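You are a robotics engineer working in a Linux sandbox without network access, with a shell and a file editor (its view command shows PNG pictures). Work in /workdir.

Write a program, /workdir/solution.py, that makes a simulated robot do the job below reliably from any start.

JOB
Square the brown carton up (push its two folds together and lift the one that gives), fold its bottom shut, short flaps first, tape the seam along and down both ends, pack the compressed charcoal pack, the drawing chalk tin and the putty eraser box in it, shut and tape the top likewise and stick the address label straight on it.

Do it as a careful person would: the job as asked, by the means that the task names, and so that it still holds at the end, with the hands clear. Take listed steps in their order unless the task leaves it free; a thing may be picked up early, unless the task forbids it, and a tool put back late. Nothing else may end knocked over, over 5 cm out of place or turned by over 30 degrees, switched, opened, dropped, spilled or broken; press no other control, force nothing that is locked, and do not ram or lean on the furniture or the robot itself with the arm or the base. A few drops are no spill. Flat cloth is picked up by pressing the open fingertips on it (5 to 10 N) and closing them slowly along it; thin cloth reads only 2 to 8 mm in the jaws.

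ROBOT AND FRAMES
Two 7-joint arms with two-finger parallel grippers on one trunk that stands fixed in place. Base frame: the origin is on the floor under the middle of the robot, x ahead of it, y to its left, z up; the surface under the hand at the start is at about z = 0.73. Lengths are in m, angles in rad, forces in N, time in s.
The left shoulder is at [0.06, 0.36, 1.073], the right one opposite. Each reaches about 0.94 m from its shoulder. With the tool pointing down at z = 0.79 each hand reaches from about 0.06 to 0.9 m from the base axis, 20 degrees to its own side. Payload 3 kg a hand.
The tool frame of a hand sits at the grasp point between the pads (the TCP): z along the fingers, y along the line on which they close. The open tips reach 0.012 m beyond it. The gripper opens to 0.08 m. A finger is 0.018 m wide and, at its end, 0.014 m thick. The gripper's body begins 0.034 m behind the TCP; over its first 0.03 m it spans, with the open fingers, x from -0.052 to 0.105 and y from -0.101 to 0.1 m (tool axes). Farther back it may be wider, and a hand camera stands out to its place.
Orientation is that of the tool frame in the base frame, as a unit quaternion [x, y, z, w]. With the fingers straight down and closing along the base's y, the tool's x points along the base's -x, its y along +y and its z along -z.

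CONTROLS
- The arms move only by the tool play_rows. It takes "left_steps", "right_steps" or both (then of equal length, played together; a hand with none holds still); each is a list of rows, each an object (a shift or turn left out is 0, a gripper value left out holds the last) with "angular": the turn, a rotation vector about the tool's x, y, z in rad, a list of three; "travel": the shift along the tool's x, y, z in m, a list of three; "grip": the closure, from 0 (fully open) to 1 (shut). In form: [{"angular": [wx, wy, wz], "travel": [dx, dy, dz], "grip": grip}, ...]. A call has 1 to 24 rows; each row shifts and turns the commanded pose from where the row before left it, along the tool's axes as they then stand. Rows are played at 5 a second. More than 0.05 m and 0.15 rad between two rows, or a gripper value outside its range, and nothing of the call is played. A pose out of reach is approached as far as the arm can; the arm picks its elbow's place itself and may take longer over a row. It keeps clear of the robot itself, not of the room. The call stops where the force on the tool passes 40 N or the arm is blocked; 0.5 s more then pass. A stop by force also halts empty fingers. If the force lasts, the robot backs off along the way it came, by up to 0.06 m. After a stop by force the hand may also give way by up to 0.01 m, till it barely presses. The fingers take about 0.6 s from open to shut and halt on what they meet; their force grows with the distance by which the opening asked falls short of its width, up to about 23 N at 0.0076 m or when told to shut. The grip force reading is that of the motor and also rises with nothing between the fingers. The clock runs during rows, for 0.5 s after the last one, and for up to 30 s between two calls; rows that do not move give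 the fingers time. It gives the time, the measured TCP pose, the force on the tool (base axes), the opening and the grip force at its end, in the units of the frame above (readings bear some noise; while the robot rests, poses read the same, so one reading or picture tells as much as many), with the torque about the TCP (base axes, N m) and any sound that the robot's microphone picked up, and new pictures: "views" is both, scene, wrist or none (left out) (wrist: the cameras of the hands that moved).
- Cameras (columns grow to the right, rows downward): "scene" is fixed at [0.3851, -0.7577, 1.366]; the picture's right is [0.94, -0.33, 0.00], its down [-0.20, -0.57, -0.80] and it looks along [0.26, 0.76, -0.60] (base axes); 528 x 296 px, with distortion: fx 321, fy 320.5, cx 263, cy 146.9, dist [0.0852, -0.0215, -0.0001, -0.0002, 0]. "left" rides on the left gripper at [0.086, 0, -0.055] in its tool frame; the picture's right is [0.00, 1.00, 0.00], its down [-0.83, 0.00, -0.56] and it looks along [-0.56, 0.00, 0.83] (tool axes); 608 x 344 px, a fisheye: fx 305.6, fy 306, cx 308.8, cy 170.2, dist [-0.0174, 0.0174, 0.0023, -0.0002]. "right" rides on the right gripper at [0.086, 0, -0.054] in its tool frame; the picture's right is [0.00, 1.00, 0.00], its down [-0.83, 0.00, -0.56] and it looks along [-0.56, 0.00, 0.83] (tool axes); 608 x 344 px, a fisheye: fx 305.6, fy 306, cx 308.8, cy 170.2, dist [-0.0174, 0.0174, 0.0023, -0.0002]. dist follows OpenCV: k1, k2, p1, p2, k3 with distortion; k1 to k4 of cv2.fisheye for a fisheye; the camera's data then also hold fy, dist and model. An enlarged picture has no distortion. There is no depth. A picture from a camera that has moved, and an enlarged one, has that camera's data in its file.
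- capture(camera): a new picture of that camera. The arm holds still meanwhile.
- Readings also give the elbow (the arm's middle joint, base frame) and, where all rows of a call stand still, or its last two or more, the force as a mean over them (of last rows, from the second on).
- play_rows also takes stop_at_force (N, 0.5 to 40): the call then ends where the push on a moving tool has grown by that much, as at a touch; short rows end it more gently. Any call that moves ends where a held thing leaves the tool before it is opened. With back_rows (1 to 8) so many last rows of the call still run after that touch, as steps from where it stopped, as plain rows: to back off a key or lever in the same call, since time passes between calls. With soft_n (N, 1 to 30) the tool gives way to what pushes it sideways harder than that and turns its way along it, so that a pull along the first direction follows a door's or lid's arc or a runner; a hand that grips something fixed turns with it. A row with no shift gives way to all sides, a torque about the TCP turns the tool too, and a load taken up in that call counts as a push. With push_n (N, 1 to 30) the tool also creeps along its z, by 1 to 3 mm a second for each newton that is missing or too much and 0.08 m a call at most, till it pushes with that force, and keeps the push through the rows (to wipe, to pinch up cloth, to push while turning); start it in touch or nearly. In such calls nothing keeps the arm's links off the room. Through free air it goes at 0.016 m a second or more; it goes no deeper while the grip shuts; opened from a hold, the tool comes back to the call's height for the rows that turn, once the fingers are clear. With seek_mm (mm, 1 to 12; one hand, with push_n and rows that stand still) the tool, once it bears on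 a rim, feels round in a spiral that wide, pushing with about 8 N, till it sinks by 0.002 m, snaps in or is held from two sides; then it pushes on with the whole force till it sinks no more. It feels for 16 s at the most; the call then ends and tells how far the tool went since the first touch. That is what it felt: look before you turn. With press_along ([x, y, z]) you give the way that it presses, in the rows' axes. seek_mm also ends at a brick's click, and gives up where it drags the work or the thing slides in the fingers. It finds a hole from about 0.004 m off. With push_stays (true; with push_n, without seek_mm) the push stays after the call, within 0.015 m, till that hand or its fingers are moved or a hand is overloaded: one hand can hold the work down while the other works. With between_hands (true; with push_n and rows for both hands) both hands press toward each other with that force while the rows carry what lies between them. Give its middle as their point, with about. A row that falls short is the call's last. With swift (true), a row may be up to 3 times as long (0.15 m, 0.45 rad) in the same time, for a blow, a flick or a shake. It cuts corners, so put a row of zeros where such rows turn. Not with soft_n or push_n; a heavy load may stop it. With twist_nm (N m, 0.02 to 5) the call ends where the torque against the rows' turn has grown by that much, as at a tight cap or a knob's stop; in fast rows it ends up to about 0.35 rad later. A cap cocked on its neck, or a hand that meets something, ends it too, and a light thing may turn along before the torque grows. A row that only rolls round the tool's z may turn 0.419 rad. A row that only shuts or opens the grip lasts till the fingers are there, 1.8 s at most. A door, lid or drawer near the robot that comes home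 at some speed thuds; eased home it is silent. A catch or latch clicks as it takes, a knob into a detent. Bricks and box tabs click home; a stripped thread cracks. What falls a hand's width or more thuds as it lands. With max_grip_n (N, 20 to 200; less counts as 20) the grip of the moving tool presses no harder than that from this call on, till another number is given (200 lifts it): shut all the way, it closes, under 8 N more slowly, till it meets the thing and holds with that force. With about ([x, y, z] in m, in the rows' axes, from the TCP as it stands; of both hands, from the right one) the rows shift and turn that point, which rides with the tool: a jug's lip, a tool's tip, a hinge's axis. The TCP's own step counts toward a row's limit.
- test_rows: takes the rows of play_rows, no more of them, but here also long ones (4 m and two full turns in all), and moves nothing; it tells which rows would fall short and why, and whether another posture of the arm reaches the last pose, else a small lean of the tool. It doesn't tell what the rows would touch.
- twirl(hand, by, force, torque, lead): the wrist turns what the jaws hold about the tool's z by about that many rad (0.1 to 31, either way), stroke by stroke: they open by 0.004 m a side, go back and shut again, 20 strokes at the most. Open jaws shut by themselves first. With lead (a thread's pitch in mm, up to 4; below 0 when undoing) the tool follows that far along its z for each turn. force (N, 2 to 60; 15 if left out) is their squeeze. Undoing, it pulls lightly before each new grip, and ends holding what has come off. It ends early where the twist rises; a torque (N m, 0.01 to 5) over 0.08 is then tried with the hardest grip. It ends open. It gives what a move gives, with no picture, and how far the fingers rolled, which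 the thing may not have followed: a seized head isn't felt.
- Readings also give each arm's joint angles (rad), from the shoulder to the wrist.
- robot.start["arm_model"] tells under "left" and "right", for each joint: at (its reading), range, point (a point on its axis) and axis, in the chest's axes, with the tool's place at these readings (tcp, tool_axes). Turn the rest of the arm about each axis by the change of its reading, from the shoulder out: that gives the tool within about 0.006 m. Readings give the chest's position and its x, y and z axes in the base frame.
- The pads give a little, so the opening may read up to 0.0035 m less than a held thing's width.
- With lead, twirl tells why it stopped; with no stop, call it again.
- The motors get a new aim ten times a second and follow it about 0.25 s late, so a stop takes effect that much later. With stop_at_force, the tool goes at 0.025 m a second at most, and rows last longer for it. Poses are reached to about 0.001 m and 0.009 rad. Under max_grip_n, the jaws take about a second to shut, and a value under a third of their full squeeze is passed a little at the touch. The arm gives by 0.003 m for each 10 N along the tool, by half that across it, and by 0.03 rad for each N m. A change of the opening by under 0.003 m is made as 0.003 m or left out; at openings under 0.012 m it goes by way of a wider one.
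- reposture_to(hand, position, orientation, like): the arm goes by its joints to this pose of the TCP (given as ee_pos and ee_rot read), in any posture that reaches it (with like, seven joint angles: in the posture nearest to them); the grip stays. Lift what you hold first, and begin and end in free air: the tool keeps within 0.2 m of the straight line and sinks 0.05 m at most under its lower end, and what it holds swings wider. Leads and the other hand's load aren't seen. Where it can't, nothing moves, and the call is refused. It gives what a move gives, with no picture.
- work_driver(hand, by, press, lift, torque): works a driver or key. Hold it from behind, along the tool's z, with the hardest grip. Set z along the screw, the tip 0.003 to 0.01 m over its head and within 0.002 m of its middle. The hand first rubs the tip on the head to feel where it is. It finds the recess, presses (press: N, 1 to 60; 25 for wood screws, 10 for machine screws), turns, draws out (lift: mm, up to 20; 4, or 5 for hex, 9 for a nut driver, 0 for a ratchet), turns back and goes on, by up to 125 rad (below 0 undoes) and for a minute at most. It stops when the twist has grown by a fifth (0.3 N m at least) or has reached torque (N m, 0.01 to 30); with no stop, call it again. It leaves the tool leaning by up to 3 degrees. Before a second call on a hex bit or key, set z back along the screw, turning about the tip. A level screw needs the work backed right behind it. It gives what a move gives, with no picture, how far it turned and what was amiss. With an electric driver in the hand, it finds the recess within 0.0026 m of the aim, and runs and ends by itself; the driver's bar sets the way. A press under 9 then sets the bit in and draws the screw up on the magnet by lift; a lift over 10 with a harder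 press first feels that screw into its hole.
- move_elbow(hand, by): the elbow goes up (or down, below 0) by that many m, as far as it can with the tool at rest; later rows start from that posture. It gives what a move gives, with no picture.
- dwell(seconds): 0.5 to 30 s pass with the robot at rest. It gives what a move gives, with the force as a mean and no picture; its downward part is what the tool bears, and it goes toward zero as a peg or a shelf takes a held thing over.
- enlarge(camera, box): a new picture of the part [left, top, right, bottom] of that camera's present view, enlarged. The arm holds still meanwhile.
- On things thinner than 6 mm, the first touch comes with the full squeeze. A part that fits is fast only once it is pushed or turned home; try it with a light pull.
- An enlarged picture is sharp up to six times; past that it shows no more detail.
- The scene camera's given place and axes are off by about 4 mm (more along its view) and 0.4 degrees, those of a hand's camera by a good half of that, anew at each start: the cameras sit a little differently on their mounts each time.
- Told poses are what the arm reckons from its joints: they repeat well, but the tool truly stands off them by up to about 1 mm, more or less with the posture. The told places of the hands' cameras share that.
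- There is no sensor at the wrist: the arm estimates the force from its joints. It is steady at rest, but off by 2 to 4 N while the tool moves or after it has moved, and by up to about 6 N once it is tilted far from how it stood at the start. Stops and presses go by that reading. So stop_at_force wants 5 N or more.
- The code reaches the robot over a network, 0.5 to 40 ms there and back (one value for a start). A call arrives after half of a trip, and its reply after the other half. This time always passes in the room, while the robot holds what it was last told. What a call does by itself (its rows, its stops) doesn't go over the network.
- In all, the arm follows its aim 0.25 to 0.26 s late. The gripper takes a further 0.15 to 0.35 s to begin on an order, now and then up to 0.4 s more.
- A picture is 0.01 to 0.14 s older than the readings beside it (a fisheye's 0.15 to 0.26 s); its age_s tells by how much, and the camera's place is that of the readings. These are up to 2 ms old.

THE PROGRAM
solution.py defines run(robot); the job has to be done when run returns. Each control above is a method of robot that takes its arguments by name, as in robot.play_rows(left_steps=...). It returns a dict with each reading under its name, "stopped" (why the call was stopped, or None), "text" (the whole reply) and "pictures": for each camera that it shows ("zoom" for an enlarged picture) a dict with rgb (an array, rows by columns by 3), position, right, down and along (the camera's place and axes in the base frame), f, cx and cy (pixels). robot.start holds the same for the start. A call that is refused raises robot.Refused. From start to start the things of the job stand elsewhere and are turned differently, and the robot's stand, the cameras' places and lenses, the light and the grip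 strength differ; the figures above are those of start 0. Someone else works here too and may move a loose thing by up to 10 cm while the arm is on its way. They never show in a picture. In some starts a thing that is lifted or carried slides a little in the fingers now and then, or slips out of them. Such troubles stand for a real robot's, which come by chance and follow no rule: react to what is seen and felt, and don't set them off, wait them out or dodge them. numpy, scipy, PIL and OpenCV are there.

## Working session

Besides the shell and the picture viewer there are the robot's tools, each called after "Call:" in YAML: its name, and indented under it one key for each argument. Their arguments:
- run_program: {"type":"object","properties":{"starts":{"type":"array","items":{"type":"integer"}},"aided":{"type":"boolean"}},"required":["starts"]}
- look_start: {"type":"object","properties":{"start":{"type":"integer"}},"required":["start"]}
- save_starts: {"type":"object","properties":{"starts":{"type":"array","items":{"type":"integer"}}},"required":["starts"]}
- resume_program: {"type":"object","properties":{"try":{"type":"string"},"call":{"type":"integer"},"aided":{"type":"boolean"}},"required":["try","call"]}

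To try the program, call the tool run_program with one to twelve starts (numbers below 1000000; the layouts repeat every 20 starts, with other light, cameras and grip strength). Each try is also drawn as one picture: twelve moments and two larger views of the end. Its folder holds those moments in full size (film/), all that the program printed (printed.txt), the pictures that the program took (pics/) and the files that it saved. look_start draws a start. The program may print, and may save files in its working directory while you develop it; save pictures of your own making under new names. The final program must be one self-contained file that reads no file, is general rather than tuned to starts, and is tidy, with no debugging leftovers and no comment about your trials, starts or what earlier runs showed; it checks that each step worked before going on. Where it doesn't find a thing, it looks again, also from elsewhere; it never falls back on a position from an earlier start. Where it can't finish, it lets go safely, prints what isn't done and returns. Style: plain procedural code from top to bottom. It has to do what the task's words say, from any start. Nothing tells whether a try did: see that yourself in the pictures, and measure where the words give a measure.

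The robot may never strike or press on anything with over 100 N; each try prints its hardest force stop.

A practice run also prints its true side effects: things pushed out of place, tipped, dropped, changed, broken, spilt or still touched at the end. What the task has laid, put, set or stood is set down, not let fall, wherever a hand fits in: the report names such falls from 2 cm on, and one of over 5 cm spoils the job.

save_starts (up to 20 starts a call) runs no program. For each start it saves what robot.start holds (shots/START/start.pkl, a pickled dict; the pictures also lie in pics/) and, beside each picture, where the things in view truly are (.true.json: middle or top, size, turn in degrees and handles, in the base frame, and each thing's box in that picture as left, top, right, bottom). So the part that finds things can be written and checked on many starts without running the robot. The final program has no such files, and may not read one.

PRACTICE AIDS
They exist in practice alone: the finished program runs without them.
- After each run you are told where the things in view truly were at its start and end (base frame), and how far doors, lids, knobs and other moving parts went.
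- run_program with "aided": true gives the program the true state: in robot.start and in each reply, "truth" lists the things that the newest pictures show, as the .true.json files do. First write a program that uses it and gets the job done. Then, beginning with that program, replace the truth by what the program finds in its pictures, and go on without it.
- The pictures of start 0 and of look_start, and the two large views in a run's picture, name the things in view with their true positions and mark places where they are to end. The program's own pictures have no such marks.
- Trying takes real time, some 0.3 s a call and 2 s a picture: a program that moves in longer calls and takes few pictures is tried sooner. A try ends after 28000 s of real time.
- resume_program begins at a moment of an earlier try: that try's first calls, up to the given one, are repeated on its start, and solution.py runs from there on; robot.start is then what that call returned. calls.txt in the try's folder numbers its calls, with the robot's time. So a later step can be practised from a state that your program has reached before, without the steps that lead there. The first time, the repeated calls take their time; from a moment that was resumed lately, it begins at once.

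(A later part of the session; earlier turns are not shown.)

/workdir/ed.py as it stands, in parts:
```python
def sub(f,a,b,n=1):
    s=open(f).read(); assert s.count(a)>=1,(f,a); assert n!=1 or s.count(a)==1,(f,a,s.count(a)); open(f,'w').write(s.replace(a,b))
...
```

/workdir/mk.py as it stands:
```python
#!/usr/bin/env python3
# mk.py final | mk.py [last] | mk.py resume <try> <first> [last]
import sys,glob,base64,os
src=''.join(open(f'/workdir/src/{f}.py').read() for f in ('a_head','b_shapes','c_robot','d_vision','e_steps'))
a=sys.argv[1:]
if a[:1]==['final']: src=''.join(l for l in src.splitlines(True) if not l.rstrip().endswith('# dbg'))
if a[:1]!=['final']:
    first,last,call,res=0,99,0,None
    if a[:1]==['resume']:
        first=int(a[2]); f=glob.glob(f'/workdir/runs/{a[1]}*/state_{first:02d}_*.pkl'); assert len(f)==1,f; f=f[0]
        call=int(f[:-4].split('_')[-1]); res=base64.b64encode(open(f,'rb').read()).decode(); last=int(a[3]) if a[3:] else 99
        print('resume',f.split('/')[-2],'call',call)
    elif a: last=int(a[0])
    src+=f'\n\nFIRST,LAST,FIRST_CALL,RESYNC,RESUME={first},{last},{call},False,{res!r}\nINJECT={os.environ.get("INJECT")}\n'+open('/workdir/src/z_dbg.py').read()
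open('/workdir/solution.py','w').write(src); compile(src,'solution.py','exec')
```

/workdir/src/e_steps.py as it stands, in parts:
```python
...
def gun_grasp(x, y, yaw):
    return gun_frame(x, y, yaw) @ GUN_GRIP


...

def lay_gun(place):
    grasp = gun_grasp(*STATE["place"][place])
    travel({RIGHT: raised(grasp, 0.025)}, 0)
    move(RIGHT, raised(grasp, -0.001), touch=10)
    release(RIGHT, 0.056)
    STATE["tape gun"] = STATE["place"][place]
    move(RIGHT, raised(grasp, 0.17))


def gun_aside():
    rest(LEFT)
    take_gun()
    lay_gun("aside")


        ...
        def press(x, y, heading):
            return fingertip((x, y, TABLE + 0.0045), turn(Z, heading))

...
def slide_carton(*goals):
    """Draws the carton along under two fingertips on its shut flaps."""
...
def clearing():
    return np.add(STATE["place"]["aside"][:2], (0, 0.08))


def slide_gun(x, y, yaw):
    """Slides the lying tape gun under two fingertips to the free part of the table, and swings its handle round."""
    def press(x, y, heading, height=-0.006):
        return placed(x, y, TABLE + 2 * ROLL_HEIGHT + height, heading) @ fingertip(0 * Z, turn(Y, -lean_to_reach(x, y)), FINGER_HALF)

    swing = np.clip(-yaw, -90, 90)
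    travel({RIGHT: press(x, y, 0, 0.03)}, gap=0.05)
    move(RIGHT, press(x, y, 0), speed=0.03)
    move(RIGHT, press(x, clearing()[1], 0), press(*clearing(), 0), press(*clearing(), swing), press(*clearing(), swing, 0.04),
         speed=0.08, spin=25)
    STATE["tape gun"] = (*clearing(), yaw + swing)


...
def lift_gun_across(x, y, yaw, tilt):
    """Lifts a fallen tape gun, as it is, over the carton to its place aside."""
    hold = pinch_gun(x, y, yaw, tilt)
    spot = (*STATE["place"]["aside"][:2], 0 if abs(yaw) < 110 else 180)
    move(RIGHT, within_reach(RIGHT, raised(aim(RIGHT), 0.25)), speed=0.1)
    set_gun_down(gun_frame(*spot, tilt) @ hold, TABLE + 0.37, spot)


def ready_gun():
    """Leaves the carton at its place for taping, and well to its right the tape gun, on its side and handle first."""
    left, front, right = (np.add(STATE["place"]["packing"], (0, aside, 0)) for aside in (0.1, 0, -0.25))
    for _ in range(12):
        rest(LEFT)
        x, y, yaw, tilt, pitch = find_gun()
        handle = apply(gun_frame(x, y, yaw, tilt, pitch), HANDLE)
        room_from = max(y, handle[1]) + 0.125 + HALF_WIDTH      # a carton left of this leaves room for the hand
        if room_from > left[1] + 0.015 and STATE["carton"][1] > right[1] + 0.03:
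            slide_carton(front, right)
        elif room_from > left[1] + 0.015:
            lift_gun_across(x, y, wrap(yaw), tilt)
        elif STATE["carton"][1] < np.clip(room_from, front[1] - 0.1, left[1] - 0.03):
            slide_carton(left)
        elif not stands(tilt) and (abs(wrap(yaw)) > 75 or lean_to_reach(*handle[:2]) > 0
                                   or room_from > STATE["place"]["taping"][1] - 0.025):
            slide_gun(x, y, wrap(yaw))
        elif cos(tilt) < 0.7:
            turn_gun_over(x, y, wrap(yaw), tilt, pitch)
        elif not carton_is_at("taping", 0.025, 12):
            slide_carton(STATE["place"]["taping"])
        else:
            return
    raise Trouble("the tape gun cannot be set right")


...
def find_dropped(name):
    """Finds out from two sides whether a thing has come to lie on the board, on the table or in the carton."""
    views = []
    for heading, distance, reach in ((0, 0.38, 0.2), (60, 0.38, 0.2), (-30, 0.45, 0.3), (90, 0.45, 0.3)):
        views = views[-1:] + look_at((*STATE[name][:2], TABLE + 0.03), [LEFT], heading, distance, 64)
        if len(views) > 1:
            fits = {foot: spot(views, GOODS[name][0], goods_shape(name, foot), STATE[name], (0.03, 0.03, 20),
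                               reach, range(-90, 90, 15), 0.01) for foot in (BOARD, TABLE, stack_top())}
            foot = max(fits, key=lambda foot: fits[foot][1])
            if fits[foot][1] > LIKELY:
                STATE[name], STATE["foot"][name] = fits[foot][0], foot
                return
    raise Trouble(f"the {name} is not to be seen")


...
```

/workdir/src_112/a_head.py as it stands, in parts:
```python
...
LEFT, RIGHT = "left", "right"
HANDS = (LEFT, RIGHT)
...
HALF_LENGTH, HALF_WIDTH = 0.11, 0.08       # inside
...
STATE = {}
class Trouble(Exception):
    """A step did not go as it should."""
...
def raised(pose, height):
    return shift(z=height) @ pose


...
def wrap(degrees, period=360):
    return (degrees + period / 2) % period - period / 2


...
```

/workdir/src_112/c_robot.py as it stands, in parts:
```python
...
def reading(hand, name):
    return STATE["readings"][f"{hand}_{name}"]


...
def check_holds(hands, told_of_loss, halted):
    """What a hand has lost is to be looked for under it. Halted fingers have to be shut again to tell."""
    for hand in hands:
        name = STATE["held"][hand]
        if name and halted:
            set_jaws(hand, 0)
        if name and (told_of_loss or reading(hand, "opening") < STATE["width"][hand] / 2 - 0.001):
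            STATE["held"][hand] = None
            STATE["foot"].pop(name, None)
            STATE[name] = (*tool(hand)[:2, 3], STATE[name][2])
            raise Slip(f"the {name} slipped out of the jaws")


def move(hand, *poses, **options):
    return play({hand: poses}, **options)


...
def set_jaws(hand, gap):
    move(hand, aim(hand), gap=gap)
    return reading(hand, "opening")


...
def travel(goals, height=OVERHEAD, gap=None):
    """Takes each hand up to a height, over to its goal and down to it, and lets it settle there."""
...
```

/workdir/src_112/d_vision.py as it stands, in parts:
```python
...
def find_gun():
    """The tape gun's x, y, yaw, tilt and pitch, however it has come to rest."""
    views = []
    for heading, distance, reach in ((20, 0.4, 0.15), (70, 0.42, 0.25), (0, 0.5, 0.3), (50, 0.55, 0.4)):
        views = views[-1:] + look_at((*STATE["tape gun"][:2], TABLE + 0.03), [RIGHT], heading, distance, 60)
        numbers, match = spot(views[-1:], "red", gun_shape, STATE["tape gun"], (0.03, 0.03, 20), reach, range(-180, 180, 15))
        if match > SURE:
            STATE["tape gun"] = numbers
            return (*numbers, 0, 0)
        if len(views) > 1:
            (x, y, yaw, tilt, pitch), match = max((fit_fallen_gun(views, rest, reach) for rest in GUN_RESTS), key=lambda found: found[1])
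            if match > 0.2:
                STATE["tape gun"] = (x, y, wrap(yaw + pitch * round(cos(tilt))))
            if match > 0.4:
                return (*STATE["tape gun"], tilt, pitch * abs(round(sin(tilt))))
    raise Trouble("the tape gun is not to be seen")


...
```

```bash
cd /workdir && grep -v 'fit .* brown' runs/119_start213/dbg.txt | sed -n 22,70p | cut -c1-170; echo ------; grep -v 'fit .* brown' runs/119_start202/dbg.txt | sed -n 10,110p | cut -c1-170
```

```text
  fit 161 red gun_ q0.90 (0.810 -0.206 -97.3) err 1.2 1.7 -0.3 
  fit 173 red gun_ q0.95 (0.811 -0.208 -96.8) err 1.7 -0.2 0.2 
  fit 186 red gun_ q1.00 (0.603 -0.702 -0.6) err 2.2 3.1 0.4 
  fit 201 red gun_ q1.00 (0.603 -0.702 -0.6) err 2.4 3.0 0.4 
  fit 215 red gun_ q1.00 (0.603 -0.702 -0.6) err 2.1 2.9 0.4 
  fit 219 red gun_ q1.00 (0.604 -0.702 -0.3) 
   #227 call:1754 heard: thud
! dropped tape gun [ 0.76 -0.18  1.03]
Trouble: the tape gun slipped out of the jaws
   #233 call:1748 stopped in row 11 (right hand): the held thing left the tool; the commanded pose is now the measured one
  fit 241 red gun_ q0.33 (0.744 -0.162 8.8) err 146.3 78.1 -1.2 
  fit 241 red gun_ q0.98 (0.597 -0.240 -169.9) err -0.1 0.3 0.1 
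  fit 256 red gun_ q0.00 (0.597 -0.240 -169.9) 
  fit 256 red gun_ q0.00 (0.441 -0.264 -64.9) 
  fit 259 red gun_ q0.00 (0.597 -0.240 -169.9) 
  fit 259 red gun_ q0.00 (0.429 -0.396 -199.9) 
  fit 256 gun f q0.00 (0.597 -0.240 -169.9) [0 0] 
  fit 256 gun f q0.11 (0.514 -0.003 -154.4) [ 19 -43] 
  fit 256 gun f q0.00 (0.597 -0.240 -169.9) [180   0] 
  fit 256 gun f q0.21 (0.619 0.030 3.0) [180  -4] 
  fit 256 gun f q0.00 (0.597 -0.240 -169.9) [-90 -20] 
  fit 256 gun f q0.29 (0.544 0.007 -89.6) [-82 -21] 
  fit 256 gun f q0.00 (0.597 -0.240 -169.9) [-90  10] 
  fit 256 gun f q0.15 (0.475 0.011 -234.9) [-90  23] 
  fit 256 gun f q0.02 (0.612 -0.278 -125.5) [-90  45] 
  fit 256 gun f q0.18 (0.458 -0.001 -261.2) [-89  46] 
  fit 256 gun f q0.00 (0.597 -0.240 -169.9) [-90 180] 
  fit 256 gun f q0.10 (0.544 -0.010 -270.2) [-98 179] 
  fit 261 red gun_ q0.00 (0.597 -0.240 -169.9) 
  fit 261 red gun_ q0.00 (0.357 -0.300 -274.9) 
  fit 259 gun f q0.00 (0.597 -0.240 -169.9) [0 0] 
  fit 259 gun f q0.25 (0.549 0.046 -156.5) [30 -4] 
  fit 259 gun f q0.00 (0.597 -0.240 -169.9) [180   0] 
  fit 259 gun f q0.25 (0.516 0.081 -306.3) [170  -8] 
  fit 259 gun f q0.00 (0.597 -0.240 -169.9) [-90 -20] 
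  fit 259 gun f q0.21 (0.543 0.008 -91.1) [-81 -22] 
  fit 259 gun f q0.00 (0.597 -0.240 -169.9) [-90  10] 
  fit 259 gun f q0.32 (0.513 0.038 -171.4) [-118   -3] 
  fit 259 gun f q0.01 (0.601 -0.247 -174.9) [-90  45] 
  fit 259 gun f q0.13 (0.506 0.062 -295.8) [-95  48] 
  fit 259 gun f q0.00 (0.597 -0.240 -169.9) [-90 180] 
  fit 259 gun f q0.17 (0.545 0.068 6.5) [-85 185] 
  fit 263 red gun_ q0.00 (0.597 -0.240 -169.9) 
  fit 263 red gun_ q0.00 (0.585 0.156 -64.9) 
  fit 261 gun f q0.00 (0.597 -0.240 -169.9) [0 0] 
  fit 261 gun f q0.30 (0.475 0.084 -279.6) [-7 66] 
  fit 261 gun f q0.00 (0.597 -0.240 -169.9) [180   0] 
  fit 261 gun f q0.20 (0.520 0.084 -315.8) [167 -26] 
  fit 261 gun f q0.00 (0.597 -0.240 -169.9) [-90 -20] 
------
   #111 call:1748 stopped in row 1 (left hand): the held thing left the tool; the commanded pose is now the measured one
   #113 call:1748 stopped in row 1 (right hand): the held thing left the tool; the commanded pose is now the measured one
== 5 fold the bottom's long flaps  #122 t230
== 6 tape the bottom  #144 t274
  fit 151 red gun_ q1.00 (0.750 -0.680 0.9) err 2.2 4.4 0.9 
  fit 155 red gun_ q1.00 (0.751 -0.680 1.1) err 3.1 4.0 1.1 
! plan {'gun': [34, 21, 0]}
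   #163 call:1754 heard: thud
! dropped tape gun [ 0.79 -0.16  1.03]
Trouble: the tape gun slipped out of the jaws
  fit 176 red gun_ q0.00 (0.787 -0.161 1.1) 
  fit 176 red gun_ q0.15 (0.813 -0.202 -178.5) 
  fit 178 red gun_ q0.00 (0.787 -0.161 1.1) err -141.3 74.2 2.1 
  fit 178 red gun_ q0.28 (1.040 -0.198 -185.6) err 112.1 36.7 -4.6 
  fit 176 gun f q0.07 (0.820 -0.132 -18.0) [ 5 -7] err -108.5 103.1 -17.0 bbf=53 fbf=53 lbf=89 lw=88 rbf=88
  fit 176 gun f q0.22 (0.982 -0.194 -6.9) [-15  24] err 53.7 41.3 -5.9 bbf=53 fbf=53 lbf=89 lw=88 rbf=88
  fit 176 gun f q0.00 (0.786 -0.161 1.4) [180   0] err -142.4 74.1 2.4 bbf=53 fbf=53 lbf=89 lw=88 rbf=88
  fit 176 gun f q0.30 (0.959 -0.218 -7.1) [199 -40] err 30.3 16.4 -6.1 bbf=53 fbf=53 lbf=89 lw=88 rbf=88
  fit 176 gun f q0.00 (0.787 -0.161 1.1) [-90 -20] err -141.3 74.2 2.1 bbf=53 fbf=53 lbf=89 lw=88 rbf=88
  fit 176 gun f q0.30 (0.947 -0.232 -175.1) [-95 -21] err 18.4 3.1 5.9 bbf=53 fbf=53 lbf=89 lw=88 rbf=88
  fit 176 gun f q0.09 (0.813 -0.162 -12.8) [-90  -6] err -114.9 73.3 -11.8 bbf=53 fbf=53 lbf=89 lw=88 rbf=88
  fit 176 gun f q0.18 (0.978 -0.237 -177.6) [-88  11] err 49.5 -2.3 3.4 bbf=53 fbf=53 lbf=89 lw=88 rbf=88
  fit 176 gun f q0.03 (0.792 -0.147 -8.1) [-79  48] err -136.3 88.3 -7.1 bbf=53 fbf=53 lbf=89 lw=88 rbf=88
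  fit 176 gun f q0.29 (0.943 -0.222 -12.2) [-116   56] err 14.9 13.2 -11.2 bbf=53 fbf=53 lbf=89 lw=88 rbf=88
  fit 176 gun f q0.01 (0.787 -0.161 1.1) [-90 180] err -141.3 74.2 2.1 bbf=53 fbf=53 lbf=89 lw=88 rbf=88
  fit 176 gun f q0.37 (0.942 -0.240 16.2) [-78 183] err 14.1 -4.7 17.2 bbf=53 fbf=53 lbf=89 lw=88 rbf=88
  fit 180 red gun_ q0.00 (0.942 -0.240 16.2) err 14.1 -4.7 17.2 
  fit 180 red gun_ q0.31 (1.054 -0.257 171.7) err 125.6 -22.2 -7.3 
  fit 178 gun f q0.21 (0.946 -0.218 -54.2) [11 69] err 17.7 16.8 -53.2 bbf=53 fbf=53 lbf=89 lw=88 rbf=88
  fit 178 gun f q0.22 (1.004 -0.240 -223.9) [ 8 60] err 75.4 -4.9 -42.9 bbf=53 fbf=53 lbf=89 lw=88 rbf=88
  fit 178 gun f q0.18 (0.951 -0.219 -2.6) [193 -31] err 22.6 16.3 -1.6 bbf=53 fbf=53 lbf=89 lw=88 rbf=88
  fit 178 gun f q0.20 (0.947 -0.219 33.6) [188   0] err 18.6 15.7 34.6 bbf=53 fbf=53 lbf=89 lw=88 rbf=88
  fit 178 gun f q0.25 (0.962 -0.239 7.6) [-86 -20] err 34.1 -4.4 8.6 bbf=53 fbf=53 lbf=89 lw=88 rbf=88
  fit 178 gun f q0.23 (0.955 -0.224 -151.6) [-100  -26] err 26.3 10.7 29.4 bbf=53 fbf=53 lbf=89 lw=88 rbf=88
  fit 178 gun f q0.25 (0.962 -0.234 15.9) [-82  35] err 33.2 0.8 16.9 bbf=53 fbf=53 lbf=89 lw=88 rbf=88
  fit 178 gun f q0.18 (0.978 -0.239 178.1) [-91  28] err 49.7 -4.0 -0.9 bbf=53 fbf=53 lbf=89 lw=88 rbf=88
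  fit 178 gun f q0.22 (0.952 -0.238 19.4) [-91  48] err 23.6 -2.9 20.4 bbf=53 fbf=53 lbf=89 lw=88 rbf=88
  fit 178 gun f q0.20 (0.928 -0.200 -145.7) [-91  53] err -0.4 35.1 35.3 bbf=53 fbf=53 lbf=89 lw=88 rbf=88
  fit 178 gun f q0.39 (0.944 -0.239 16.3) [-78 185] err 15.6 -4.1 17.3 bbf=53 fbf=53 lbf=89 lw=88 rbf=88
  fit 178 gun f q0.30 (0.935 -0.219 14.0) [-107  177] err 7.0 16.1 15.0 bbf=53 fbf=53 lbf=89 lw=88 rbf=88
  fit 182 red gun_ q0.00 (0.944 -0.239 16.3) 
  fit 182 red gun_ q0.38 (1.200 -0.147 6.7) 
  fit 180 gun f q0.18 (0.951 -0.217 -7.8) [10 21] 
  fit 180 gun f q0.21 (1.001 -0.235 -176.4) [20 18] 
  fit 180 gun f q0.18 (0.973 -0.228 39.5) [173  19] 
  fit 180 gun f q0.20 (1.004 -0.223 11.2) [191  -7] 
  fit 180 gun f q0.17 (0.963 -0.225 16.4) [-88 -11] 
  fit 180 gun f q0.21 (0.936 -0.215 185.4) [-83 -27] 
  fit 180 gun f q0.18 (0.962 -0.224 15.0) [-91 -19] 
  fit 180 gun f q0.21 (0.954 -0.235 180.4) [-100    8] 
  fit 180 gun f q0.23 (0.956 -0.233 14.4) [-82  43] 
  fit 180 gun f q0.27 (1.068 -0.215 19.2) [-79  43] 
  fit 180 gun f q0.26 (0.945 -0.240 15.4) [-76 187] 
  fit 180 gun f q0.23 (0.937 -0.220 16.0) [-99 178] 
Trouble: the tape gun is not to be seen
  fit 192 red gun_ q0.10 (1.060 -0.237 52.2) err 131.8 -1.7 53.2 
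  fit 192 red gun_ q0.26 (1.043 -0.210 163.9) err 114.9 24.9 -15.1 
  fit 194 red gun_ q0.18 (1.048 -0.204 16.1) err 119.7 31.0 17.1 
  fit 194 red gun_ q0.32 (1.243 -0.124 5.3) err 314.6 110.6 6.3 
  fit 192 gun f q0.10 (1.037 -0.219 -14.2) [21 32] err 108.8 16.3 -13.2 bbf=53 fbf=53 lbf=89 lw=88 rbf=88
  fit 192 gun f q0.23 (1.031 -0.196 -77.9) [-5 86] err 103.0 39.0 -76.9 bbf=53 fbf=53 lbf=89 lw=88 rbf=88
  fit 192 gun f q0.16 (1.086 -0.204 14.3) [180   2] err 157.4 30.8 15.3 bbf=53 fbf=53 lbf=89 lw=88 rbf=88
  fit 192 gun f q0.26 (0.997 -0.221 20.6) [205  -1] err 69.0 13.8 21.6 bbf=53 fbf=53 lbf=89 lw=88 rbf=88
  fit 192 gun f q0.13 (1.057 -0.214 19.4) [-88  -5] err 128.4 21.1 20.4 bbf=53 fbf=53 lbf=89 lw=88 rbf=88
  fit 192 gun f q0.22 (0.955 -0.223 -154.2) [-90 -21] err 27.1 11.5 26.8 bbf=53 fbf=53 lbf=89 lw=88 rbf=88
  fit 192 gun f q0.16 (1.067 -0.213 19.4) [-84   2] err 138.3 22.0 20.4 bbf=53 fbf=53 lbf=89 lw=88 rbf=88
  fit 192 gun f q0.16 (1.013 -0.229 15.6) [-90   8] err 84.9 5.7 16.6 bbf=53 fbf=53 lbf=89 lw=88 rbf=88
  fit 192 gun f q0.19 (1.063 -0.211 18.9) [-86  38] err 134.9 24.4 19.9 bbf=53 fbf=53 lbf=89 lw=88 rbf=88
  fit 192 gun f q0.17 (0.948 -0.225 37.7) [-87  46] err 19.2 10.0 38.7 bbf=53 fbf=53 lbf=89 lw=88 rbf=88
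  fit 192 gun f q0.13 (1.064 -0.214 16.4) [-91 175] err 135.3 20.7 17.4 bbf=53 fbf=53 lbf=89 lw=88 rbf=88
  fit 192 gun f q0.38 (0.942 -0.234 20.4) [-70 188] err 14.1 1.4 21.4 bbf=53 fbf=53 lbf=89 lw=88 rbf=88
  fit 196 red gun_ q0.14 (0.943 -0.209 22.1) err 14.9 25.7 23.1 
  fit 196 red gun_ q0.33 (1.054 -0.258 171.3) err 126.1 -23.6 -7.7 
  fit 194 gun f q0.15 (0.948 -0.218 17.7) [-6 -3] err 19.2 17.3 18.7 bbf=53 fbf=53 lbf=89 lw=88 rbf=88
  fit 194 gun f q0.19 (1.002 -0.236 -140.4) [ 19 -19] err 73.5 -1.6 40.6 bbf=53 fbf=53 lbf=89 lw=88 rbf=88
  fit 194 gun f q0.20 (0.967 -0.224 20.2) [180  -2] err 38.2 10.6 21.2 bbf=53 fbf=53 lbf=89 lw=88 rbf=88
  fit 194 gun f q0.26 (0.999 -0.214 3.2) [167 -21] err 70.8 20.6 4.2 bbf=53 fbf=53 lbf=89 lw=88 rbf=88
  fit 194 gun f q0.19 (0.961 -0.223 16.1) [-88 -17] err 32.2 11.8 17.1 bbf=53 fbf=53 lbf=89 lw=88 rbf=88
  fit 194 gun f q0.24 (0.989 -0.230 3.9) [-79 -39] err 61.1 4.8 4.9 bbf=53 fbf=53 lbf=89 lw=88 rbf=88
  fit 194 gun f q0.20 (0.958 -0.224 16.3) [-88 -17] err 29.3 11.1 17.3 bbf=53 fbf=53 lbf=89 lw=88 rbf=88
  fit 194 gun f q0.21 (1.083 -0.204 19.3) [-87   9] err 154.7 30.6 20.3 bbf=53 fbf=53 lbf=89 lw=88 rbf=88
  fit 194 gun f q0.24 (0.956 -0.232 12.9) [-80  43] err 27.4 2.7 13.9 bbf=53 fbf=53 lbf=89 lw=88 rbf=88
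  fit 194 gun f q0.16 (0.873 -0.270 38.1) [-59  51] err -55.8 -35.5 39.1 bbf=53 fbf=53 lbf=89 lw=88 rbf=88
  fit 194 gun f q0.21 (0.942 -0.232 15.7) [-83 181] err 13.2 3.3 16.7 bbf=53 fbf=53 lbf=89 lw=88 rbf=88
  fit 194 gun f q0.23 (0.940 -0.225 15.7) [-91 181] err 11.9 9.6 16.7 bbf=53 fbf=53 lbf=89 lw=88 rbf=88
  fit 198 red gun_ q0.06 (0.949 -0.207 31.0) err 21.0 28.1 32.0 
  fit 198 red gun_ q0.34 (1.199 -0.153 6.3) err 270.5 82.4 7.3 
  fit 196 gun f q0.17 (0.952 -0.216 26.6) [  6 -14] err 23.7 18.5 27.6 bbf=53 fbf=53 lbf=89 lw=88 rbf=88
  fit 196 gun f q0.18 (0.992 -0.238 -139.2) [-10 -22] err 63.5 -3.6 41.8 bbf=53 fbf=53 lbf=89 lw=88 rbf=88
  fit 196 gun f q0.18 (0.949 -0.219 10.0) [186 -19] err 20.2 15.6 11.0 bbf=53 fbf=53 lbf=89 lw=88 rbf=88
  fit 196 gun f q0.20 (0.973 -0.230 -81.6) [189 -99] err 44.4 4.9 -80.6 bbf=53 fbf=53 lbf=89 lw=88 rbf=88
  fit 196 gun f q0.17 (0.961 -0.222 15.2) [-98 -20] err 32.2 12.8 16.2 bbf=53 fbf=53 lbf=89 lw=88 rbf=88
  fit 196 gun f q0.24 (1.000 -0.232 -2.3) [-92 -38] err 71.2 2.5 -1.3 bbf=53 fbf=53 lbf=89 lw=88 rbf=88
  fit 196 gun f q0.18 (0.952 -0.225 15.3) [-92 -20] err 23.6 9.7 16.3 bbf=53 fbf=53 lbf=89 lw=88 rbf=88
  fit 196 gun f q0.23 (1.047 -0.214 12.3) [-78  11] err 118.8 20.8 13.3 bbf=53 fbf=53 lbf=89 lw=88 rbf=88
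  fit 196 gun f q0.18 (0.952 -0.226 13.2) [-92  47] err 23.3 8.6 14.2 bbf=53 fbf=53 lbf=89 lw=88 rbf=88
  fit 196 gun f q0.39 (0.942 -0.225 208.9) [-120   45] err 13.5 10.1 29.9 bbf=53 fbf=53 lbf=89 lw=88 rbf=88
  fit 196 gun f q0.24 (0.937 -0.220 15.5) [-102  179] err 8.4 14.5 16.5 bbf=53 fbf=53 lbf=89 lw=88 rbf=88
  fit 196 gun f q0.24 (0.937 -0.220 15.5) [-102  179] err 8.4 14.5 16.5 bbf=53 fbf=53 lbf=89 lw=88 rbf=88
Trouble: the tape gun is not to be seen
  fit 208 red gun_ q0.11 (0.944 -0.209 -153.9) err 15.4 26.2 27.1 
```

```bash
cd /workdir && cat ed.py && python3 - <<'EOF'
from ed import *
sub(S,'''        if room_from > left[1] + 0.015 and STATE["carton"][1] > right[1] + 0.03:
            slide_carton(front, right)
        elif room_from > left[1] + 0.015:
            lift_gun_across(x, y, wrap(yaw), tilt)
''','''        behind = x > front[0] + HALF_LENGTH + 0.03 and y + 0.125 + HALF_WIDTH > left[1] + 0.015
        if behind and STATE["carton"][1] > right[1] + 0.03:
            slide_carton(front, right)
        elif behind:
            lift_gun_across(x, y, wrap(yaw), tilt)
''')
sub(S,'''    move(RIGHT, press(x, clearing()[1], 0), press(*clearing(), 0), press(*clearing(), swing), press(*clearing(), swing, 0.04),
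         speed=0.08, spin=25)
''','''    move(RIGHT, press(min(x, 0.8), clearing()[1], 0), press(*clearing(), 0), press(*clearing(), swing),
         press(*clearing(), swing, 0.04), speed=0.08, spin=25)
''')
sub(S,'''def lay_gun(place):
    grasp = gun_grasp(*STATE["place"][place])
    travel({RIGHT: raised(grasp, 0.025)}, 0)
''','''def lay_gun(place, from_height=0.025):
    grasp = gun_grasp(*STATE["place"][place])
    travel({RIGHT: raised(grasp, from_height)}, 0)
''')
sub(S,'''        lay_gun("aside")
    for hand in HANDS:''','''        lay_gun("aside", 0.17)
    for hand in HANDS:''')
sub(C,'''        if name and halted:
            set_jaws(hand, 0)
        if name and (told_of_loss or reading(hand, "opening") < STATE["width"][hand] / 2 - 0.001):
            STATE["held"][hand] = None
''','''        if name and (halted or told_of_loss):
            set_jaws(hand, 0)
        if name and (told_of_loss or reading(hand, "opening") < STATE["width"][hand] / 2 - 0.001):
            STATE["width"][hand] = reading(hand, "opening")
            STATE["held"][hand] = name if STATE["width"][hand] > 0.0015 else None      # it may still hang by an edge
''')
sub(D,'''    views = []
    for heading, distance, reach in ((20, 0.4, 0.15), (70, 0.42, 0.25), (0, 0.5, 0.3), (50, 0.55, 0.4)):''','''    views, before = [], STATE["tape gun"]
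    for heading, distance, reach in ((20, 0.4, 0.15), (70, 0.42, 0.25), (0, 0.5, 0.3), (50, 0.55, 0.4)):''')
sub(D,'''    raise Trouble("the tape gun is not to be seen")
''','''    if STATE["tape gun"] is before:      # nothing like it was seen here, so the next search is elsewhere
        STATE["tape gun"] = (0.7, -0.35 if before[1] < -0.5 else -0.6, 0)
    raise Trouble("the tape gun is not to be seen")
''')
EOF
grep -n "left the tool" runs/11[129]_*/log.txt | grep -v "short_flaps\|fold_short" | cut -c1-260 | head -30
```

```text
def sub(f,a,b,n=1):
    s=open(f).read(); assert s.count(a)>=1,(f,a); assert n!=1 or s.count(a)==1,(f,a,s.count(a)); open(f,'w').write(s.replace(a,b))
def cut(f,a,b,new):
    s=open(f).read(); assert s.count(a)==1,(a,s.count(a)); i=s.index(a); j=s.index(b,i+1); open(f,'w').write(s[:i]+new+s[j:])
A,B,C,D,S=('/workdir/src/%s.py'%n for n in ('a_head','b_shapes','c_robot','d_vision','e_steps'))
runs/111_start115/log.txt:172:172 t316 play run_gun:1222<tape_seam:1262 | R[0.6877, -0.4752, 0.9674] F[1.6, 1.9, 1.2] o0.0000 E[ 0.33 -0.45  1.23] | bbf=85 fbf=85 ftf=2 lbf=90 lw=88 rbf=92 c[0.625, -0.298, 0.856] y4 t90 | stopped in row 13 (right hand): the he
runs/111_start119/log.txt:295:295 t510 play travel:487<pack:1441 | L[0.5656, 0.1, 0.9526] F[0.2, -0.2, -0.4] o0.0014 E[0.21 0.29 1.35] | bbf=90 btf=-49 lbf=90 lw=88 c[0.564, -0.252, 0.777] y-180 t90 | heard: thud stopped in row 6 (left hand): the held thing le
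runs/119_start213/log.txt:233:233 t465 play call:1748<travel:487 | L[0.4801, 0.1598, 1.0997] F[-1.5, 0.5, 0.3] o0.0639 E[0.05 0.35 1.4 ] R[0.5753, -0.4479, 1.0804] F[0.6, -0.9, -1.1] o0.0000 E[ 0.14 -0.39  1.39] | bbf=53 btf=7 fbf=53 ftf=7 lbf=90 lw=88 rbf=91 
runs/119_start219/log.txt:153:153 t274 play call:1748<travel:487 | L[0.48, 0.1598, 1.0998] F[1.2, 0.2, 0.3] o0.0640 E[0.05 0.35 1.4 ] R[0.4921, -0.5596, 1.096] F[-1.2, 1.6, 0.8] o0.0000 E[ 0.06 -0.39  1.4 ] | bbf=53 fbf=53 lbf=88 lw=89 rbf=90 c[0.614, -0.252, 
```

```bash
cd /workdir && INJECT="{'gun':lambda r:[0,int(r.integers(8,39)),0],'goods':lambda r:[int(r.integers(3,15)),0,int(r.integers(3,15)),0,int(r.integers(3,15)),0]}" python3 mk.py 99 && echo ok
```

```text
ok
```

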